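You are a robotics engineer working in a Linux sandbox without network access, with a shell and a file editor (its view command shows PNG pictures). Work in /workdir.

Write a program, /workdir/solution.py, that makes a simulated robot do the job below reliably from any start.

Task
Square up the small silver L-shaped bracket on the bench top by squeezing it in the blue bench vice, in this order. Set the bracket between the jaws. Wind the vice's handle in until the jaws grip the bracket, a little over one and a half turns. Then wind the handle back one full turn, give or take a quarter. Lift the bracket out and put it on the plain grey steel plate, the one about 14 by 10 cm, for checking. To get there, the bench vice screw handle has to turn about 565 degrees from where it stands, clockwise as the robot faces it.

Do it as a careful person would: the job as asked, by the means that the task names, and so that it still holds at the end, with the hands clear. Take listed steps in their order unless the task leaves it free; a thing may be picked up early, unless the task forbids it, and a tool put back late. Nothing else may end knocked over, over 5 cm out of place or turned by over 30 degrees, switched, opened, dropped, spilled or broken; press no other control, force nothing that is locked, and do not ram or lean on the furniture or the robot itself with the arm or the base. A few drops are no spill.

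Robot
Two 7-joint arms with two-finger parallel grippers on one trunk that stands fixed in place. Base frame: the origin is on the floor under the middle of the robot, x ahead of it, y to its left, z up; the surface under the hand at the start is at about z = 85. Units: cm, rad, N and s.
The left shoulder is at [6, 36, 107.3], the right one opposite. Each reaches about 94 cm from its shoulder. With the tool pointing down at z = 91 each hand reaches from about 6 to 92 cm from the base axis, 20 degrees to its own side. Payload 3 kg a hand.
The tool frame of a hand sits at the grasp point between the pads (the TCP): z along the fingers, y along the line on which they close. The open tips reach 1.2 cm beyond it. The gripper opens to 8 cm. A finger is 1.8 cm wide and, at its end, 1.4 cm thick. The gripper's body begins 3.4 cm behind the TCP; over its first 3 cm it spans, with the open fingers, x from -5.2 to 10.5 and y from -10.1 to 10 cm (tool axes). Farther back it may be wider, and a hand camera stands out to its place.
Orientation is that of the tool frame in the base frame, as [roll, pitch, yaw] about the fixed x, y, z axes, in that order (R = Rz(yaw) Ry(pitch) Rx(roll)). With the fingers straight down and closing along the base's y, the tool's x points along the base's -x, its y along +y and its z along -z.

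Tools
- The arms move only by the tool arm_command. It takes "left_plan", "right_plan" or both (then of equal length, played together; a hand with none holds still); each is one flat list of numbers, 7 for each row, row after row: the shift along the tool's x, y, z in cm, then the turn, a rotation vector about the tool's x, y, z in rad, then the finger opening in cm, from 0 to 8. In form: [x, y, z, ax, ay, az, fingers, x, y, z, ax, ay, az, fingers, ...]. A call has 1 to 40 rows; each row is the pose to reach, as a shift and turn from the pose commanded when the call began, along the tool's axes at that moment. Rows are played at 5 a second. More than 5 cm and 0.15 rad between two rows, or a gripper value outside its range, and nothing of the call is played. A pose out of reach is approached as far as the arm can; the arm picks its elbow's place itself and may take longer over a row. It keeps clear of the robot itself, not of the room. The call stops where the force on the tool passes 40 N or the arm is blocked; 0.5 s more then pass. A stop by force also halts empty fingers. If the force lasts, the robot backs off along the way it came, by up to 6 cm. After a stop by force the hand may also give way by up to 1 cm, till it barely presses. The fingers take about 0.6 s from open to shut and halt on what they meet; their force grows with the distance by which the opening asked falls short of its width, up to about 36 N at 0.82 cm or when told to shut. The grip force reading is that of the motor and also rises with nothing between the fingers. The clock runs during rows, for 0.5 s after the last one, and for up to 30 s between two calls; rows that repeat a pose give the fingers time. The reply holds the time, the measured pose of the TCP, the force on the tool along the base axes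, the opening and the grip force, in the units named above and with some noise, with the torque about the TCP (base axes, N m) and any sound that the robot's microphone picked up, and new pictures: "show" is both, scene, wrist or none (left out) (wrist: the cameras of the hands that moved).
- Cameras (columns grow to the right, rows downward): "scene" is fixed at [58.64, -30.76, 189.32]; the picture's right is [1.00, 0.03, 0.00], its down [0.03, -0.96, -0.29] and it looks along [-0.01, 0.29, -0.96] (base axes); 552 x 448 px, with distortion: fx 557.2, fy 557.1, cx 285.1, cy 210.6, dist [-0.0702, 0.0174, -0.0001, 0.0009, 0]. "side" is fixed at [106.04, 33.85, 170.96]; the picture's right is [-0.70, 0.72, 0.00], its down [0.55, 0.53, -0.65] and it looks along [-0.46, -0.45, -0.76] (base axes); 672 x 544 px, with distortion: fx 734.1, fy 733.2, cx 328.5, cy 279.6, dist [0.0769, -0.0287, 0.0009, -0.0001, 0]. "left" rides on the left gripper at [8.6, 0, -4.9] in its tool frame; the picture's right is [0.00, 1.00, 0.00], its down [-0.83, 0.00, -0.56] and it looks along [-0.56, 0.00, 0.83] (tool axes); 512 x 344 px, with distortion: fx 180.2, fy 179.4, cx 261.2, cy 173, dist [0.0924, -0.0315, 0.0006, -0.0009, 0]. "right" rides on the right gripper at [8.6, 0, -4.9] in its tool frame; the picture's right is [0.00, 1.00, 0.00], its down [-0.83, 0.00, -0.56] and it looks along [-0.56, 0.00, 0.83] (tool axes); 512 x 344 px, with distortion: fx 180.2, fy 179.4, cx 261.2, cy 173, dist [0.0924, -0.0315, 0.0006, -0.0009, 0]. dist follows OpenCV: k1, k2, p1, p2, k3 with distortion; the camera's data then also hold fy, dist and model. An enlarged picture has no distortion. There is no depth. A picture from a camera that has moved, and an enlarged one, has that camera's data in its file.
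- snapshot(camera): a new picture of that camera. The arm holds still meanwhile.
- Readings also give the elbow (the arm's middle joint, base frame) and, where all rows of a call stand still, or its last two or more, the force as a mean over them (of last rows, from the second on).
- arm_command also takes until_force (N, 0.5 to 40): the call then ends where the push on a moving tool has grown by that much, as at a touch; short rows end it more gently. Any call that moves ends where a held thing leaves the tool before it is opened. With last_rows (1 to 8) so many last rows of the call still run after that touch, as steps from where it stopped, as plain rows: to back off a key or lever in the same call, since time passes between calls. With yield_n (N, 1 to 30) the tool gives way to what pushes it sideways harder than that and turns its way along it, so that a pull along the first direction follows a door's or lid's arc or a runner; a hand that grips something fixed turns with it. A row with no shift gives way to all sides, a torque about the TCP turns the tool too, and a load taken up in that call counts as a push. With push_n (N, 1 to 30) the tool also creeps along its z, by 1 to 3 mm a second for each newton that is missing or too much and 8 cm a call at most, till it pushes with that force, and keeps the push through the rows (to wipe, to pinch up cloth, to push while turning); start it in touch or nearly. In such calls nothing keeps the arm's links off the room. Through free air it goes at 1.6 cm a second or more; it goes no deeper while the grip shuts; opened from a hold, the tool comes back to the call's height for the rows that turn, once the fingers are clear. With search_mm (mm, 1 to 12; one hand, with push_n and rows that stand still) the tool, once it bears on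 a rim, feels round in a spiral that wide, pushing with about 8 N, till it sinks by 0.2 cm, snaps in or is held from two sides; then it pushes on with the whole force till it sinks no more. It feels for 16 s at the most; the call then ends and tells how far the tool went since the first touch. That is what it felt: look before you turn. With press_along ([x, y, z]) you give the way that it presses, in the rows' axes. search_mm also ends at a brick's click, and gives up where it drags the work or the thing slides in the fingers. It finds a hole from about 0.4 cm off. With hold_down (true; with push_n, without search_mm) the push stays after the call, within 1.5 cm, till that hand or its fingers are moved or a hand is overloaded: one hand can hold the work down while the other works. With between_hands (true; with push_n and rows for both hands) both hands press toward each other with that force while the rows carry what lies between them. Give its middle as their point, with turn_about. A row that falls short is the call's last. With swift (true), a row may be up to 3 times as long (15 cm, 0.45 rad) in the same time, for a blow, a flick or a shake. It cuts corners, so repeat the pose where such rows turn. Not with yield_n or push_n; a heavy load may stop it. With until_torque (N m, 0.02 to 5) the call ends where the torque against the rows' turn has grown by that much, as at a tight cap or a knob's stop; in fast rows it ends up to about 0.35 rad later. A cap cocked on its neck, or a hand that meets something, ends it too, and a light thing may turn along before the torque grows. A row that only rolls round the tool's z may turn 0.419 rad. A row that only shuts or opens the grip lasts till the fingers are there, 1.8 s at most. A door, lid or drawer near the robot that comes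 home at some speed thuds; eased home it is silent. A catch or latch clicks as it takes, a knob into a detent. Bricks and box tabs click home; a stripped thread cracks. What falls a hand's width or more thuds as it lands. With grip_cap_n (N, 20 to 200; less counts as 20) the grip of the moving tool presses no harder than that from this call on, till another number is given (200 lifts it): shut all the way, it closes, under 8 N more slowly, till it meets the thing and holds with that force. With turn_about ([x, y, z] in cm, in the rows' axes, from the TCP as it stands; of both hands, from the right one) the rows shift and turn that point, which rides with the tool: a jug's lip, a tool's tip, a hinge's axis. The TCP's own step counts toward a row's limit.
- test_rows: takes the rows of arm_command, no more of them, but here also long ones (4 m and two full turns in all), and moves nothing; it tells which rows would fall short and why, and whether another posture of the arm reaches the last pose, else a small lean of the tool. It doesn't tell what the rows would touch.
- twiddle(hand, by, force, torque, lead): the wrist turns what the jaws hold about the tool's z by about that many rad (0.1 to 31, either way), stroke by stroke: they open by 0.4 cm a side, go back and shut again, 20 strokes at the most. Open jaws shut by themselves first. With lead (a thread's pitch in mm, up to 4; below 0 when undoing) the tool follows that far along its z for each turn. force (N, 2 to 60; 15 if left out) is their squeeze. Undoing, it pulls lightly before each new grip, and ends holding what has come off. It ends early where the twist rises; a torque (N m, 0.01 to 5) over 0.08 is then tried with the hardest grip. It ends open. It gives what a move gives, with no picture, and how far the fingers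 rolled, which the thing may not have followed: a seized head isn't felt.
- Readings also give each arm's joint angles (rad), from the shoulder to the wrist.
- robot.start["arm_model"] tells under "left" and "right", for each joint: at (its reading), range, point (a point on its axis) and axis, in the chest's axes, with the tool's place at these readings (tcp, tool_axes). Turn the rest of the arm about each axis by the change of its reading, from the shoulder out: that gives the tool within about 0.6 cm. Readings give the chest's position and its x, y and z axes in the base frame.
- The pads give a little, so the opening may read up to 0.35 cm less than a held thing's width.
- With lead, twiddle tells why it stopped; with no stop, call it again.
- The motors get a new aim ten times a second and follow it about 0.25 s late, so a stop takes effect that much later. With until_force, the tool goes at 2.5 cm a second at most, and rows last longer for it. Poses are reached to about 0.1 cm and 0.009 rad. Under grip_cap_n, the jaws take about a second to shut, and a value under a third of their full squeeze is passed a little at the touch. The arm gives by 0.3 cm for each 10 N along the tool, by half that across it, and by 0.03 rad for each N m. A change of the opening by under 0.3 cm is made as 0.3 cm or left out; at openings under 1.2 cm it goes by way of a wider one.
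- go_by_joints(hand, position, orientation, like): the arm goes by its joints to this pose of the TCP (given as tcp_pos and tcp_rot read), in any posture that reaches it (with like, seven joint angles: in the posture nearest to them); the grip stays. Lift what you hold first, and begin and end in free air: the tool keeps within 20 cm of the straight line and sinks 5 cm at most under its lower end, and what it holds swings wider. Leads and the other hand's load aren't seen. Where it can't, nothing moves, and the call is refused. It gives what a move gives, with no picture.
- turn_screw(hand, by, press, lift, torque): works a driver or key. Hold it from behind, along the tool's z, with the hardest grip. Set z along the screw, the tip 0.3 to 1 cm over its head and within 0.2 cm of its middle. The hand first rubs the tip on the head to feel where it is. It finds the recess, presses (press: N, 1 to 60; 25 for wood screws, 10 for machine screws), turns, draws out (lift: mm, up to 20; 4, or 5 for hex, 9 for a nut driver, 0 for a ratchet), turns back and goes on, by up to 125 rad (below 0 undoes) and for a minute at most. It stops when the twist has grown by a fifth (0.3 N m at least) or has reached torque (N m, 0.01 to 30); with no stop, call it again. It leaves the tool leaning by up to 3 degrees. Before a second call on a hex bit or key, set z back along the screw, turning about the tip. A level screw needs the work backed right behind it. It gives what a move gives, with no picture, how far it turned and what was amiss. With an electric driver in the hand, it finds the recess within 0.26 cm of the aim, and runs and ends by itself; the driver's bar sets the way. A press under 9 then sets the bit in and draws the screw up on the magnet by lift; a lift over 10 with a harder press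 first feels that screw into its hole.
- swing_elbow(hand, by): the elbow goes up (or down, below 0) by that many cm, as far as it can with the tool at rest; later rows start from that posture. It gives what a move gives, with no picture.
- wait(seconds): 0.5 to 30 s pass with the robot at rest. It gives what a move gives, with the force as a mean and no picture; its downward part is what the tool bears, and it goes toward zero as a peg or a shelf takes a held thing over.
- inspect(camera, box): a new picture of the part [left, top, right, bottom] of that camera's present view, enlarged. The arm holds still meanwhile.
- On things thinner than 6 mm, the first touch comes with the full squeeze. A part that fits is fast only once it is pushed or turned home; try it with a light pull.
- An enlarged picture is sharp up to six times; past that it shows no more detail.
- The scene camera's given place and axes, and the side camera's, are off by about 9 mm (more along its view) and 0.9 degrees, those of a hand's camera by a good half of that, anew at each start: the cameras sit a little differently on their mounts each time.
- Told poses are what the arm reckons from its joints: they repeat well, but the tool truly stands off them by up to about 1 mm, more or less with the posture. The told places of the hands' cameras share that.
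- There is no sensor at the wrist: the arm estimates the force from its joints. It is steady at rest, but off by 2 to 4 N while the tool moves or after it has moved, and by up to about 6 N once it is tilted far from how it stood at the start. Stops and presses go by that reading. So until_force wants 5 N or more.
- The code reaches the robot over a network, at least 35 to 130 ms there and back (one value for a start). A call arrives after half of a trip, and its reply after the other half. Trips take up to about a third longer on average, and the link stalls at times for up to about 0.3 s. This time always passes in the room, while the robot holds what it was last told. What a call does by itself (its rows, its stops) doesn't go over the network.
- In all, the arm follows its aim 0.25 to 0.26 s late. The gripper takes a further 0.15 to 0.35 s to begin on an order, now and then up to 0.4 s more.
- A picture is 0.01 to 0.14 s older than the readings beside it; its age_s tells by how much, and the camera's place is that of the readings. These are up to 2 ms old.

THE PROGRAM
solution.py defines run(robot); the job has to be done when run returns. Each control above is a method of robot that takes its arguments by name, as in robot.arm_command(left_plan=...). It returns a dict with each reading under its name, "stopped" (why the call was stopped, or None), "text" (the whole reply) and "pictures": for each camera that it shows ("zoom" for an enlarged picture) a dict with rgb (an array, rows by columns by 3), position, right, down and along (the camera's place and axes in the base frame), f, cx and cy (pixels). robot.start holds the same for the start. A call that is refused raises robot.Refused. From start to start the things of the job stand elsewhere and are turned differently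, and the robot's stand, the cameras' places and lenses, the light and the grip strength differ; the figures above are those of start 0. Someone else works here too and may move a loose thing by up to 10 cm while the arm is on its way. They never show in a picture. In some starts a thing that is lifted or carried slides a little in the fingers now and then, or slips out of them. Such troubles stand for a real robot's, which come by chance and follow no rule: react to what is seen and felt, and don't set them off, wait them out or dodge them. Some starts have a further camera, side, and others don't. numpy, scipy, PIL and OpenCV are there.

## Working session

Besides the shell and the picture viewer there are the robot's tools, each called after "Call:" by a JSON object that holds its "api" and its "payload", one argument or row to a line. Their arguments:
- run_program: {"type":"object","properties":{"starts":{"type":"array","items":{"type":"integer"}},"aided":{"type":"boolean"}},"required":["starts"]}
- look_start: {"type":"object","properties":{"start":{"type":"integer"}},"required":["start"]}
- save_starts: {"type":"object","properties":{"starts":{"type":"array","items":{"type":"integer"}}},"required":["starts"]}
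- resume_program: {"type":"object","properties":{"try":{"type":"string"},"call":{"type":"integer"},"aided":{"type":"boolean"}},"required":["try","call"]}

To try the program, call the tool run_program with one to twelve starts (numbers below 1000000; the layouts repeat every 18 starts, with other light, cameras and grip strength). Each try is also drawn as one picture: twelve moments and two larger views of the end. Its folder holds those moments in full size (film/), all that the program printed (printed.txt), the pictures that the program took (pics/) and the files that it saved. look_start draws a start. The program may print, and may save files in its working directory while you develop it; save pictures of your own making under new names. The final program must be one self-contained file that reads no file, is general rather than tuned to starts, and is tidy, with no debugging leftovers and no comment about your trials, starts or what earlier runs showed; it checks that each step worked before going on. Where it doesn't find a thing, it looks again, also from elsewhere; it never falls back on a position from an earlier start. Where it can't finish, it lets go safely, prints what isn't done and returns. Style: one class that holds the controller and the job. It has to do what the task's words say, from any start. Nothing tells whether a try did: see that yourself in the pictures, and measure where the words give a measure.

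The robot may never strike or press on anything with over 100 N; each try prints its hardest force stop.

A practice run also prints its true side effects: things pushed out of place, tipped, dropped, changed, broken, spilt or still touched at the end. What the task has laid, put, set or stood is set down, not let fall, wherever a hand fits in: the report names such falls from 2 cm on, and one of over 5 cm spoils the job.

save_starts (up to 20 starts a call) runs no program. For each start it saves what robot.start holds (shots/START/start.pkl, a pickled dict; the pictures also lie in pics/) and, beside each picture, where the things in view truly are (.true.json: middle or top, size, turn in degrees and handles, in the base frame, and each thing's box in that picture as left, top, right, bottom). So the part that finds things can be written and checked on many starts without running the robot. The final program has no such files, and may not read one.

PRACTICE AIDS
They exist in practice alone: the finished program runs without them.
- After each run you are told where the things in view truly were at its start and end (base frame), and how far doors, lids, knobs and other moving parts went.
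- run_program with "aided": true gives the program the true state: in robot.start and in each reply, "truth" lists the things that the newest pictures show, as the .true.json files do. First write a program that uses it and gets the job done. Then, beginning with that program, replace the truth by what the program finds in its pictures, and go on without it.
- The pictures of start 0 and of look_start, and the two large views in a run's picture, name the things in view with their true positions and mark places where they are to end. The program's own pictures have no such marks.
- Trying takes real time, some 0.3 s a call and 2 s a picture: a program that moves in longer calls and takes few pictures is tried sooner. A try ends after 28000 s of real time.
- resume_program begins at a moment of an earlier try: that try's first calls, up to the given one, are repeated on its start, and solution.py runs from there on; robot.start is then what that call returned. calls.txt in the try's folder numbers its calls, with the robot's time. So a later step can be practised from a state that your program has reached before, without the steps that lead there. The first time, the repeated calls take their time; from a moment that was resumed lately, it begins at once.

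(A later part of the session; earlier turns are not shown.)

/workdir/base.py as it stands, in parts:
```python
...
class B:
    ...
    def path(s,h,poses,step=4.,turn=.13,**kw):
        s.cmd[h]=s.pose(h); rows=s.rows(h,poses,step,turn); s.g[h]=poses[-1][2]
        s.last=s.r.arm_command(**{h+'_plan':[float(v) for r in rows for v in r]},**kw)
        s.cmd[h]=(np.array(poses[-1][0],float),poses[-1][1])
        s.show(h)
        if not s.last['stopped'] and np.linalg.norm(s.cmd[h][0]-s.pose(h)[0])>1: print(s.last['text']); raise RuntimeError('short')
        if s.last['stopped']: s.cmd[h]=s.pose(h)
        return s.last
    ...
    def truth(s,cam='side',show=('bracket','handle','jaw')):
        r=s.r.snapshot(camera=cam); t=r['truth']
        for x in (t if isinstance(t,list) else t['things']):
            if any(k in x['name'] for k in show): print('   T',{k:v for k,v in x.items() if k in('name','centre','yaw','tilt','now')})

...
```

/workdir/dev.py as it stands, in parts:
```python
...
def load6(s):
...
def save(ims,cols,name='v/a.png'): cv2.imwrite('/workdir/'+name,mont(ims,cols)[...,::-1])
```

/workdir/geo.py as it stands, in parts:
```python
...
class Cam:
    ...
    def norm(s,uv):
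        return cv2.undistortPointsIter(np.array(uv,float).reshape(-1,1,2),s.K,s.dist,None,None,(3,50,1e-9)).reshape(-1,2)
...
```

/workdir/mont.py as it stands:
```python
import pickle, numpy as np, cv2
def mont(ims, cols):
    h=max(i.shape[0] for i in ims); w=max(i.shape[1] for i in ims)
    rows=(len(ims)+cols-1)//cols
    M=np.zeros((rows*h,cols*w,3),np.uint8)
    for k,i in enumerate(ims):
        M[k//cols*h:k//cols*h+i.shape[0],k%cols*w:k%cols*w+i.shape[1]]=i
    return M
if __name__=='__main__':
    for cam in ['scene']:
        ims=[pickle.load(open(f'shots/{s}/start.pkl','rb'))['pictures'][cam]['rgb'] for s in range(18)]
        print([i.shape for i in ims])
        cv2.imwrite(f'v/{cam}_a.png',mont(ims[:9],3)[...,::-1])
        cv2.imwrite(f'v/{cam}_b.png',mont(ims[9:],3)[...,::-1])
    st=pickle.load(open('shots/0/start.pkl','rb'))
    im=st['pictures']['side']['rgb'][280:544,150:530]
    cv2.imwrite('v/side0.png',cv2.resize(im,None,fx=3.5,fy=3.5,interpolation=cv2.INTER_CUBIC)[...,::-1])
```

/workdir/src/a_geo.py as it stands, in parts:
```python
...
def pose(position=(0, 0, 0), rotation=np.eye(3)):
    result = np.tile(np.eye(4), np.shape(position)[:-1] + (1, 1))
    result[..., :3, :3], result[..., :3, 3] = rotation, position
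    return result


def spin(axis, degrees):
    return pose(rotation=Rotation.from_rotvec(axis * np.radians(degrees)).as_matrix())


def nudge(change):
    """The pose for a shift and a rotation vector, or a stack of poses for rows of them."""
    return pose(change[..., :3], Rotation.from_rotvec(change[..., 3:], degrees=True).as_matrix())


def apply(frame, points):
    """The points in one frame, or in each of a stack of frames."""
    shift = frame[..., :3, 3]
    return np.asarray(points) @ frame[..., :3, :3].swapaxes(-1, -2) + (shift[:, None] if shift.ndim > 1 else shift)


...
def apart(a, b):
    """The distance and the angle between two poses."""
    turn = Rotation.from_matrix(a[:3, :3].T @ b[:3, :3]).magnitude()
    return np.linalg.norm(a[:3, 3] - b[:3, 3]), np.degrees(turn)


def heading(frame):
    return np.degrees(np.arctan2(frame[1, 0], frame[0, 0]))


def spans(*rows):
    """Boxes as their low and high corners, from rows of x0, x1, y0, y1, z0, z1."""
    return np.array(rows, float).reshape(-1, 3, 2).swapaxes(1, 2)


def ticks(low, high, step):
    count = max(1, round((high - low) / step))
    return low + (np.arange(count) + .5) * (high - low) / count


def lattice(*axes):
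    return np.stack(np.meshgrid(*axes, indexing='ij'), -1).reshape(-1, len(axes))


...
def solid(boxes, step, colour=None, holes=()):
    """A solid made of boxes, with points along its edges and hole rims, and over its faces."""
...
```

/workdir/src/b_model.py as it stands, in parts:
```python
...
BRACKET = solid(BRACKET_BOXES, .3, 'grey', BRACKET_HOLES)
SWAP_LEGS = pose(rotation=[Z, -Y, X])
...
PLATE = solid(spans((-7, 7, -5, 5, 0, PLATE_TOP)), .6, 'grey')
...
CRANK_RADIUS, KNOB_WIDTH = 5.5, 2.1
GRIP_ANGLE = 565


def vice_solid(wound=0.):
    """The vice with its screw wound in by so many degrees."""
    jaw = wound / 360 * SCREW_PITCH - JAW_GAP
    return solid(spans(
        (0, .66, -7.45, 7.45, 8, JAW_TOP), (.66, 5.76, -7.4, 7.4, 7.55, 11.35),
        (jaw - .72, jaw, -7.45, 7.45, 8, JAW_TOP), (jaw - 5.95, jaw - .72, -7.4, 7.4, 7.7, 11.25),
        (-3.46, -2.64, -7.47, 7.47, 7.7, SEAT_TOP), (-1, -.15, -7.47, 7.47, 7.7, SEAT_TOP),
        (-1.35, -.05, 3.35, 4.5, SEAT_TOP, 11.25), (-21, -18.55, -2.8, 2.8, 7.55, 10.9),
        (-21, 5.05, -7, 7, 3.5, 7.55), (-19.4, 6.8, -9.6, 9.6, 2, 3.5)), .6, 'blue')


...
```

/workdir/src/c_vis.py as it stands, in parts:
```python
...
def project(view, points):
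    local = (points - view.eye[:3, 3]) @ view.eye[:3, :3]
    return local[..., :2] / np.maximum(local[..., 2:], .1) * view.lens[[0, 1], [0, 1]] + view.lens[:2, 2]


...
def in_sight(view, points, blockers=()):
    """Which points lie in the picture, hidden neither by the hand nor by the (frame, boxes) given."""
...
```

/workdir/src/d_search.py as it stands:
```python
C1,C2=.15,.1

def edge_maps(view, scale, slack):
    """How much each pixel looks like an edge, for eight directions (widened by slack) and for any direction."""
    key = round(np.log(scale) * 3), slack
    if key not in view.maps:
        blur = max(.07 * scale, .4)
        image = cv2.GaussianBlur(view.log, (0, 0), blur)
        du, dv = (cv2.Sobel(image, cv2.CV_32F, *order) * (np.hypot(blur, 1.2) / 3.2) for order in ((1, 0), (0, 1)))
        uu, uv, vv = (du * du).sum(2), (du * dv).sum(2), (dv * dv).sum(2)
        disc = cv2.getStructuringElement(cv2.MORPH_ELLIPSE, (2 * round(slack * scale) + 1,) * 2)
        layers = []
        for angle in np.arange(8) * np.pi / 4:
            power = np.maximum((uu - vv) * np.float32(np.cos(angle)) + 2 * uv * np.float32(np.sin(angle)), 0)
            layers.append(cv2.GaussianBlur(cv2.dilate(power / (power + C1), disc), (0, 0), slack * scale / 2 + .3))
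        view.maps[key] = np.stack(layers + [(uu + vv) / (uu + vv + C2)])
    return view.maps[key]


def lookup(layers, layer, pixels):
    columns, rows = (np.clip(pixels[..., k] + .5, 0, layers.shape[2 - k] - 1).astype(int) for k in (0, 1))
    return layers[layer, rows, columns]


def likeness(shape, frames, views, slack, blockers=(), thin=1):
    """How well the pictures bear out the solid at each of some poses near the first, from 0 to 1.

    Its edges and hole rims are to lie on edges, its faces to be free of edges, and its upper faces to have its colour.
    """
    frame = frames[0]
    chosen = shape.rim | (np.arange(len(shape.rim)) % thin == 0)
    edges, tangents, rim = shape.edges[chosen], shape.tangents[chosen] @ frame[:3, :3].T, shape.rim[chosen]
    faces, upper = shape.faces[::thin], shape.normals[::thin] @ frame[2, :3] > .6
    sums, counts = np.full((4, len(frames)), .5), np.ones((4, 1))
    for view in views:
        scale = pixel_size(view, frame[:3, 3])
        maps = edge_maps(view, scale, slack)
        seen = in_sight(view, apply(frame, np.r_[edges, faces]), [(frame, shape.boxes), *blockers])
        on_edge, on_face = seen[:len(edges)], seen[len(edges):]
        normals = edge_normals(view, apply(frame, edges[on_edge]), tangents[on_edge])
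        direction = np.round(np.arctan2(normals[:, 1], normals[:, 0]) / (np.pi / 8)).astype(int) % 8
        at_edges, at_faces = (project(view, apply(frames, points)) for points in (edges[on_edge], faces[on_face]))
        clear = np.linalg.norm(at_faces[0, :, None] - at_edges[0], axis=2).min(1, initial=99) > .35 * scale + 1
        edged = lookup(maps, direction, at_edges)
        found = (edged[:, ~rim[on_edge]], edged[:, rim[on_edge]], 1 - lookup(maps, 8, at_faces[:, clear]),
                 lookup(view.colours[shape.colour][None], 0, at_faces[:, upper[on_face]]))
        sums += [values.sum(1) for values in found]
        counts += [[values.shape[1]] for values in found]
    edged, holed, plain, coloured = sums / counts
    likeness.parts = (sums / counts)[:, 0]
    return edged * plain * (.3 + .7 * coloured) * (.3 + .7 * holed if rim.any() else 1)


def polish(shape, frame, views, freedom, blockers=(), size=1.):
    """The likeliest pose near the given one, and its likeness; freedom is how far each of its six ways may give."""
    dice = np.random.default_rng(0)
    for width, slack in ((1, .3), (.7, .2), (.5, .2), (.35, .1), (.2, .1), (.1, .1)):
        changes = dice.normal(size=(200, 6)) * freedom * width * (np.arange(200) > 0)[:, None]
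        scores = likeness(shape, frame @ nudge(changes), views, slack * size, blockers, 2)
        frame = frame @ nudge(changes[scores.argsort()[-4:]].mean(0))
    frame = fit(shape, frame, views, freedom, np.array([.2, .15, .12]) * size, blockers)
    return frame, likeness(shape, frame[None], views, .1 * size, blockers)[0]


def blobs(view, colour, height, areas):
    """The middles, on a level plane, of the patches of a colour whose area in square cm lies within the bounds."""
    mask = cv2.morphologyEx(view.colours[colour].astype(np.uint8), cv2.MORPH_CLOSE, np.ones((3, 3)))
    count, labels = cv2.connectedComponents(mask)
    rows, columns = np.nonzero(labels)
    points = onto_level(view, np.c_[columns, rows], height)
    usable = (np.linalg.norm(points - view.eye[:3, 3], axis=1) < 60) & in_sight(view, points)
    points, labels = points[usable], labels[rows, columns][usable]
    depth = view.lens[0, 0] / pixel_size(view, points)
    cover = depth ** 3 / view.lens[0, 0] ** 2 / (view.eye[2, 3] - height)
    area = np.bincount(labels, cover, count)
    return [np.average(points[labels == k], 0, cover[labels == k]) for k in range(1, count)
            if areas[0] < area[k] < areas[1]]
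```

```bash
cd /workdir; python3 - <<'E'
s=open('src/d_search.py').read()
s=s.replace("C1,C2=.15,.1\n","").replace("power + C1","power + .15").replace("vv + C2","vv + .1").replace("    likeness.parts = (sums / counts)[:, 0]\n","")
a=s.index('def polish')
s=s[:a]+'''def polish(shape, frame, views, freedom, blockers=(), size=1.):
    """The likeliest pose near the given one, with its likeness; freedom is how far each of its six ways may give."""
    dice = np.random.default_rng(0)
    for width, slack in ((1, .3), (.7, .2), (.5, .2), (.35, .1), (.2, .1), (.1, .1)):
        changes = dice.normal(size=(200, 6)) * freedom * width * (np.arange(200) > 0)[:, None]
        scores = likeness(shape, frame @ nudge(changes), views, slack * size, blockers, 2 * size)
        frame = frame @ nudge(changes[scores.argsort()[-4:]].mean(0))
    frame = fit(shape, frame, views, freedom, np.array([.25, .15, .12]) * size, blockers)
    return likeness(shape, frame[None], views, .1 * size, blockers)[0], frame


def search(shape, stances, views, centre, radius, heights, blockers=(), size=1., count=8):
    """The likeliest distinct poses of the solid, resting in one of the stances on the heights around the centre."""
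    steps = ticks(-radius, radius, .3 * size)
    spots = lattice(steps, steps, [0]) + centre * [1, 1, 0]
    ground = height_at(heights, spots)
    coloured = cv2.dilate(views[0].colours[shape.colour].astype(np.uint8), np.ones((7, 7)))[None]
    low, high = shape.boxes[:, 0].min(0), shape.boxes[:, 1].max(0)
    found = []
    for stance in stances:
        points = apply(stance, shape.faces)
        upper = points[shape.normals @ stance[2, :3] > .6][:8] - points[:, 2].min() * Z
        near = np.ones(len(spots), bool)
        for group in (upper[:2], upper[2:]):
            pixels = project(views[0], (spots + ground[:, None] * Z)[near, None] + group)
            near[near] = lookup(coloured, 0, pixels).mean(1) >= .5
        feet = apply(stance, np.clip(shape.faces[:120], low + .35, high - .35))
        places = spots[near]
        places[:, 2] = (height_at(heights, places[:, None] + feet) - feet[:, 2]).max(1)
        places[:, 2] += feet[:, 2].min() - apply(stance, shape.edges)[:, 2].min()
        tiles = np.floor(places / (5 * size)) @ [1, 1e3, 1e6]
        for tile in np.unique(tiles):
            group = places[tiles == tile]
            frames = pose(group[np.linalg.norm(group - group.mean(0), axis=1).argsort()]) @ stance
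            scores = likeness(shape, frames, views, .3 * size, blockers, 3 * size)
            found.append((scores.max(), frames[scores.argmax()]))
    best = []
    for _, frame in sorted(found, key=lambda entry: -entry[0]):
        if len(best) < count and not any(np.less(apart(frame, other), (size, 15)).all() for other in best):
            best.append(frame)
    return best

'''
s=s.replace("np.arange(len(shape.rim)) % thin == 0","np.arange(len(shape.rim)) % thin == 0").replace("size=1.","size=1")
open('src/d_search.py','w').write(s)

s=open('src/b_model.py').read()
s=s.replace("""GRIP_ANGLE = 565
""","""GRIP_ANGLE = 565
SWIVEL_BOXES = spans((-14, 1.5, -11.2, 11.2, 0, 2))

# The knob's frame: origin in its thickest part, x along it toward the vice, z outward from the screw.
CRANK = solid(spans((-2, 1.8, -1.05, 1.05, -1.05, 1.05), (1.8, 4.7, -.7, .7, -.7, .7), (4.7, 6.7, -1, 1, -6.5, 1)),
              .4, 'black')
""")
s+='''
def grasp_table():
    """The ways to hold the bracket: the tool's poses in its frame, and the widths held."""
    by_ends = [pose(point) @ spin(Y, angle) @ spin(Z, flip) for point in ((-1.5, 0, .85), (-1.3, 0, -1.3))
               for angle in np.arange(0, 360, 7.5) for flip in (0, 180)]
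    by_leg = [pose((-1.5, y, .85)) @ spin(X, angle) @ spin(Z, flip) for y in (-1.8, 0, 1.8)
              for angle in range(70, 291, 10) for flip in (90, -90)]
    grasps, widths = np.array(by_ends + by_leg), np.repeat([6., 1.], [len(by_ends), len(by_leg)])
    free = (apply(np.linalg.inv(grasps), BRACKET.edges)[..., 2] > -3.1).all(1)
    return np.r_[grasps[free], SWAP_LEGS @ grasps[free]], np.tile(widths[free], 2)


GRASPS, GRASP_WIDTHS = grasp_table()
HAND_POINTS = np.r_[lattice([-.95, .95], [-5.4, -4, -2.5, -1, 1, 2.5, 4, 5.4], [1.25]),
                    lattice([-1.2, 1.2], [-6.5, 6.5], [-1.5]),
                    lattice(np.linspace(-5.2, 10.5, 7), np.linspace(-10, 10, 11), [-3.1]),
                    lattice([-5.5, 11], np.linspace(-10, 10, 5), [-8, -13])]
UPRIGHT = [spin(Z, yaw) for yaw in range(0, 360, 10)]
TUMBLED = [turn @ tip for turn in UPRIGHT for tip in (spin(X, 90), *(spin(Y, a) for a in (-20, 20, 45, 70, 135)))]


# ---------------------------------------------------------------- the map of heights

MAP_CORNER, MAP_CELL, MAP_SHAPE = np.array([10., -80.]), .25, (480, 640)


def height_at(heights, points):
    rows, columns = (np.clip((points[..., k] - MAP_CORNER[k]) / MAP_CELL + .5, 0, MAP_SHAPE[k] - 1).astype(int)
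                     for k in (0, 1))
    return heights[rows, columns]


def cover(frame, box, rim=0.):
    """The map's cells under a box and within a rim around it, and the height of its top."""
    corners = apply(frame, lattice(*(box + [[-rim], [rim]]).T))
    outline = cv2.convexHull(np.round((corners[:, :2] - MAP_CORNER)[:, ::-1] / MAP_CELL).astype(np.int32))
    return cv2.fillConvexPoly(np.zeros(MAP_SHAPE, np.uint8), outline, 1) > 0, corners[:, 2].max()

'''
open('src/b_model.py','w').write(s)
E
cat > t11.py <<'E'
from dev import *
import time
print(len(GRASPS))
VS=vice_solid()
def hm(z,items):
    H=np.full(MAP_SHAPE,z,np.float32)
    for f,bs in items:
        for b in bs:
            c,t=cover(f,b); H[c]=np.maximum(H[c],t)
    return H
def best(shape,fr,views,free,bl=(),size=1):
    return sorted([polish(shape,f,views,free,bl,size) for f in fr],key=lambda a:-a[0])
fmt=lambda r:' '.join('%.2f/%d'%(a,round(heading(f))) for a,f in r[:4])
for s in (0,1,4,5,7,8):
    W,z,n=load6(s); T=W['rc3'].truth; top=np.array(T['bench vice']['top']); t=time.time()
    vs=[W[k] for k in('lc3','lc1','rc3')]
    fr=search(VS,UPRIGHT,vs,vs[0].eye[:3,3],30,hm(z,[]),size=4,count=4); t1=time.time()-t
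    r=best(VS,fr,vs,[1,1,0,0,0,4],size=3); F=r[0][1]
    print(s,'vice',fmt(r),F[:3,3]-top-[2.3,0,-10.3],'%.1f %.1f'%(t1,time.time()-t)); t=time.time()
    bl=[(F,VS.boxes)]; vs=[W['rc3'],W['rc4']]; H=hm(z,bl)
    fr=search(PLATE,UPRIGHT[:18],vs,vs[0].eye[:3,3],30,H,bl,size=2,count=3); t1=time.time()-t
    r=best(PLATE,fr,vs,[.6,.6,0,0,0,4],bl,2); P=r[0][1]
    print(s,'plate',fmt(r),P[:3,3]-T['bright steel plate']['centre']+[0,0,.6],'%.1f %.1f'%(t1,time.time()-t)); t=time.time()
    H=hm(z,bl+[(P,PLATE.boxes)])
    for k,rad in (('rc3',30),('seat2',9),('lost',14),('end',9)):
        if k not in W: continue
        vs=[W[k]]; t=time.time()
        for st in (UPRIGHT,TUMBLED) if k!='rc3' else (UPRIGHT,):
            fr=search(BRACKET,st,vs,vs[0].eye[:3,3],rad,H,bl); t1=time.time()-t
            r=best(BRACKET,fr,vs,[.3,.3,0,0,0,4] if st is UPRIGHT else [.3,.3,.3,6,6,6],bl); B=r[0][1]
            print(s,k,fmt(r),B[:3,3]-W[k].truth.get('rough bracket',{'centre':0})['centre'],'%.1f %.1f'%(t1,time.time()-t)); t=time.time()
E
python3 t11.py
```

```text
432
0 vice 0.32/0 0.25/-179 0.22/17 0.18/-3 [ 0.94 -0.07 -2.01] 2.0 3.9
0 plate 0.68/-180 0.68/0 0.28/90 [-0.11 -0.03 -0.01] 1.8 2.1
0 rc3 0.61/0 0.61/0 0.31/0 0.11/149 [-0.14 -0.1  -0.01] 10.2 10.6
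0 lost 0.57/28 0.11/128 0.07/58 0.07/-116 [ 80.21 -10.84  86.99] 1.9 2.3
0 lost 0.64/28 0.49/-152 0.44/29 0.37/-158 [ 80.47 -10.66  87.15] 12.0 12.4
1 vice 0.28/0 0.19/15 0.14/-23 0.14/-177 [ 0.96 -0.09 -2.09] 2.0 3.7
1 plate 0.68/0 0.68/-180 0.27/91 [-0.11  0.   -0.09] 1.7 2.0
1 rc3 0.11/-154 0.11/-34 0.11/146 0.11/96 [-23.17  12.13   5.46] 10.2 10.5
1 seat2 0.59/1 0.50/180 0.30/-156 0.30/179 [-0.28 -0.37 -0.99] 1.4 1.9
1 seat2 0.67/-3 0.58/0 0.52/-4 0.49/179 [ 1.24 -0.22 -2.27] 8.7 9.1
1 end 0.71/0 0.42/-180 0.33/1 0.30/-180 [-0.18 -0.13 -0.09] 1.6 2.1
1 end 0.71/0 0.42/1 0.38/3 0.32/177 [-0.18 -0.13 -0.1 ] 8.1 8.6
4 vice 0.30/0 0.19/18 0.19/0 0.15/-9 [ 0.87 -0.19 -1.99] 2.0 3.7
4 plate 0.71/-180 0.71/0 0.28/90 [-0.07 -0.01  0.01] 1.7 1.9
4 rc3 0.61/0 0.18/142 0.11/-124 0.11/146 [-0.13  0.03  0.01] 10.4 10.7
4 seat2 0.63/0 0.55/-180 0.50/179 0.29/-180 [-0.32  0.11 -0.89] 1.4 1.9
4 seat2 0.64/4 0.51/-7 0.40/179 0.37/-171 [ 1.12 -0.01 -2.5 ] 8.9 9.4
4 lost 0.49/0 0.49/0 0.31/178 0.22/168 [79.34  6.05 96.41] 2.6 3.2
4 lost 0.67/-1 0.63/-178 0.58/0 0.50/1 [79.46  6.07 96.98] 16.3 16.8
5 vice 0.34/-1 0.33/-1 0.19/24 0.19/-23 [ 0.38 -0.39 -2.02] 2.4 4.4
5 plate 0.71/-180 0.71/0 0.05/120 [ 0.06 -0.04 -0.02] 1.5 1.9
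5 rc3 0.68/1 0.25/-38 0.22/140 0.11/116 [ 0.08 -0.11 -0.02] 9.9 10.3
5 lost 0.62/-2 0.41/179 0.21/178 0.11/100 [ 78.93 -15.8   86.98] 2.5 3.0
5 lost 0.45/-2 0.40/-165 0.28/-179 0.19/-20 [ 79.42 -15.89  86.79] 14.3 14.7
7 vice 0.26/-1 0.25/0 0.24/-177 0.24/-177 [ 1.44  1.69 -2.11] 2.1 3.9
7 plate 0.65/0 0.65/0 0.30/90 [-0.12  0.04 -0.11] 1.8 2.1
7 rc3 0.43/0 0.17/-154 0.12/130 0.11/-140 [-0.15  0.04 -0.11] 10.5 10.8
8 vice 0.32/1 0.23/13 0.19/30 0.17/173 [ 0.1   0.26 -2.02] 2.2 3.9
8 plate 0.77/-180 0.77/0 0.16/16 [-0.13  0.12 -0.02] 1.6 1.9
8 rc3 0.66/0 0.66/0 0.29/178 0.11/146 [-0.18  0.09 -0.02] 10.2 10.6
8 seat2 0.62/1 0.62/1 0.62/1 0.56/180 [-0.23 -0.15 -0.92] 1.5 2.0
8 seat2 0.51/0 0.50/180 0.46/-8 0.43/-163 [ 1.39  0.01 -1.83] 8.9 9.3
8 end 0.72/-1 0.39/180 0.33/0 0.30/-180 [-0.1   0.05 -0.02] 1.8 2.3
8 end 0.41/7 0.38/2 0.24/-139 0.19/-122 [-0.22  0.38  0.71] 9.7 10.1
```

```bash
cd /workdir; python3 - <<'E'
s=open('src/b_model.py').read()
s=s.replace("(-19.4, 6.8, -9.6, 9.6, 2, 3.5)), .6","(-19.4, 6.8, -9.6, 9.6, 2, 3.5), (-13, 0, -6, 6, 0, 2)), .6")
open('src/b_model.py','w').write(s)
s=open('src/d_search.py').read()
s=s.replace("""    spots = lattice(steps, steps, [0]) + centre * [1, 1, 0]
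    ground = height_at(heights, spots)
""","""    spots = lattice(steps, steps, [0]) + centre * [1, 1, 0]
    spots[:, 2] = height_at(heights, spots)
    spots = spots[in_sight(views[0], spots + 2 * size * Z)]
""").replace("(spots + ground[:, None] * Z)[near, None] + group","spots[near, None] + group")
s=s.replace("sums, counts = np.full((4, len(frames)), .5), np.ones((4, 1))","sums, counts = np.tile([[0.], [.3], [.7], [.5]], len(frames)), np.ones((4, 1))")
open('src/d_search.py','w').write(s)
E
sed -i 's/for s in (0,1,4,5,7,8)/for s in (1,4,7)/; s/(UPRIGHT,TUMBLED) if k!=.rc3. else (UPRIGHT,)/(UPRIGHT,)/' t11.py; python3 t11.py; python3 - <<'E'
import sys; sys.path.insert(0,'/workdir')
from dev import *
ims=[]
for s in (1,7,2,3):
    W,z,n=load6(s); v=W['rc3']; im=v.rgb.copy(); im[v.colours['grey']]=(255,0,255); im[v.colours['blue']]=(0,0,255); im[v.colours['green']]=(0,160,0); ims+=[v.rgb,im]
save(ims,4)
E
```

```text
432
1 vice 0.44/0 0.44/0 0.30/-180 0.20/-21 [ 0.04 -0.06 -0.09] 1.5 3.4
1 plate 0.68/0 0.68/-180 0.27/91 [-0.11  0.   -0.09] 1.3 1.6
1 rc3 0.55/0 0.55/0 0.55/0 0.30/0 [-0.2  -0.07 -0.09] 6.9 7.4
1 seat2 0.71/0 0.60/0 0.59/0 0.49/180 [-0.14 -0.18 -0.14] 1.3 1.8
1 end 0.71/0 0.41/-180 0.33/1 0.29/-180 [-0.18 -0.13 -0.09] 1.5 2.1
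4 vice 0.46/0 0.46/0 0.32/-180 0.26/-8 [-0.   -0.12  0.01] 1.6 3.6
4 plate 0.71/-180 0.71/0 0.28/90 [-0.07 -0.01  0.01] 1.3 1.6
4 rc3 0.62/0 0.61/0 0.61/0 0.59/2 [-0.13  0.02  0.01] 7.6 8.1
4 seat2 0.70/0 0.45/-180 0.34/-1 0.26/-180 [-0.19 -0.04 -0.04] 1.4 1.9
4 lost 0.65/0 0.61/179 0.55/178 0.51/-180 [79.57  6.01 97.26] 1.9 2.4
7 vice 0.41/0 0.40/1 0.32/180 0.32/180 [ 0.06 -0.   -0.11] 1.5 3.4
7 plate 0.65/0 0.65/0 0.30/90 [-0.12  0.04 -0.11] 1.4 1.7
7 rc3 0.43/0 0.26/73 0.25/-1 0.24/-1 [-0.15  0.04 -0.11] 8.8 9.3
```

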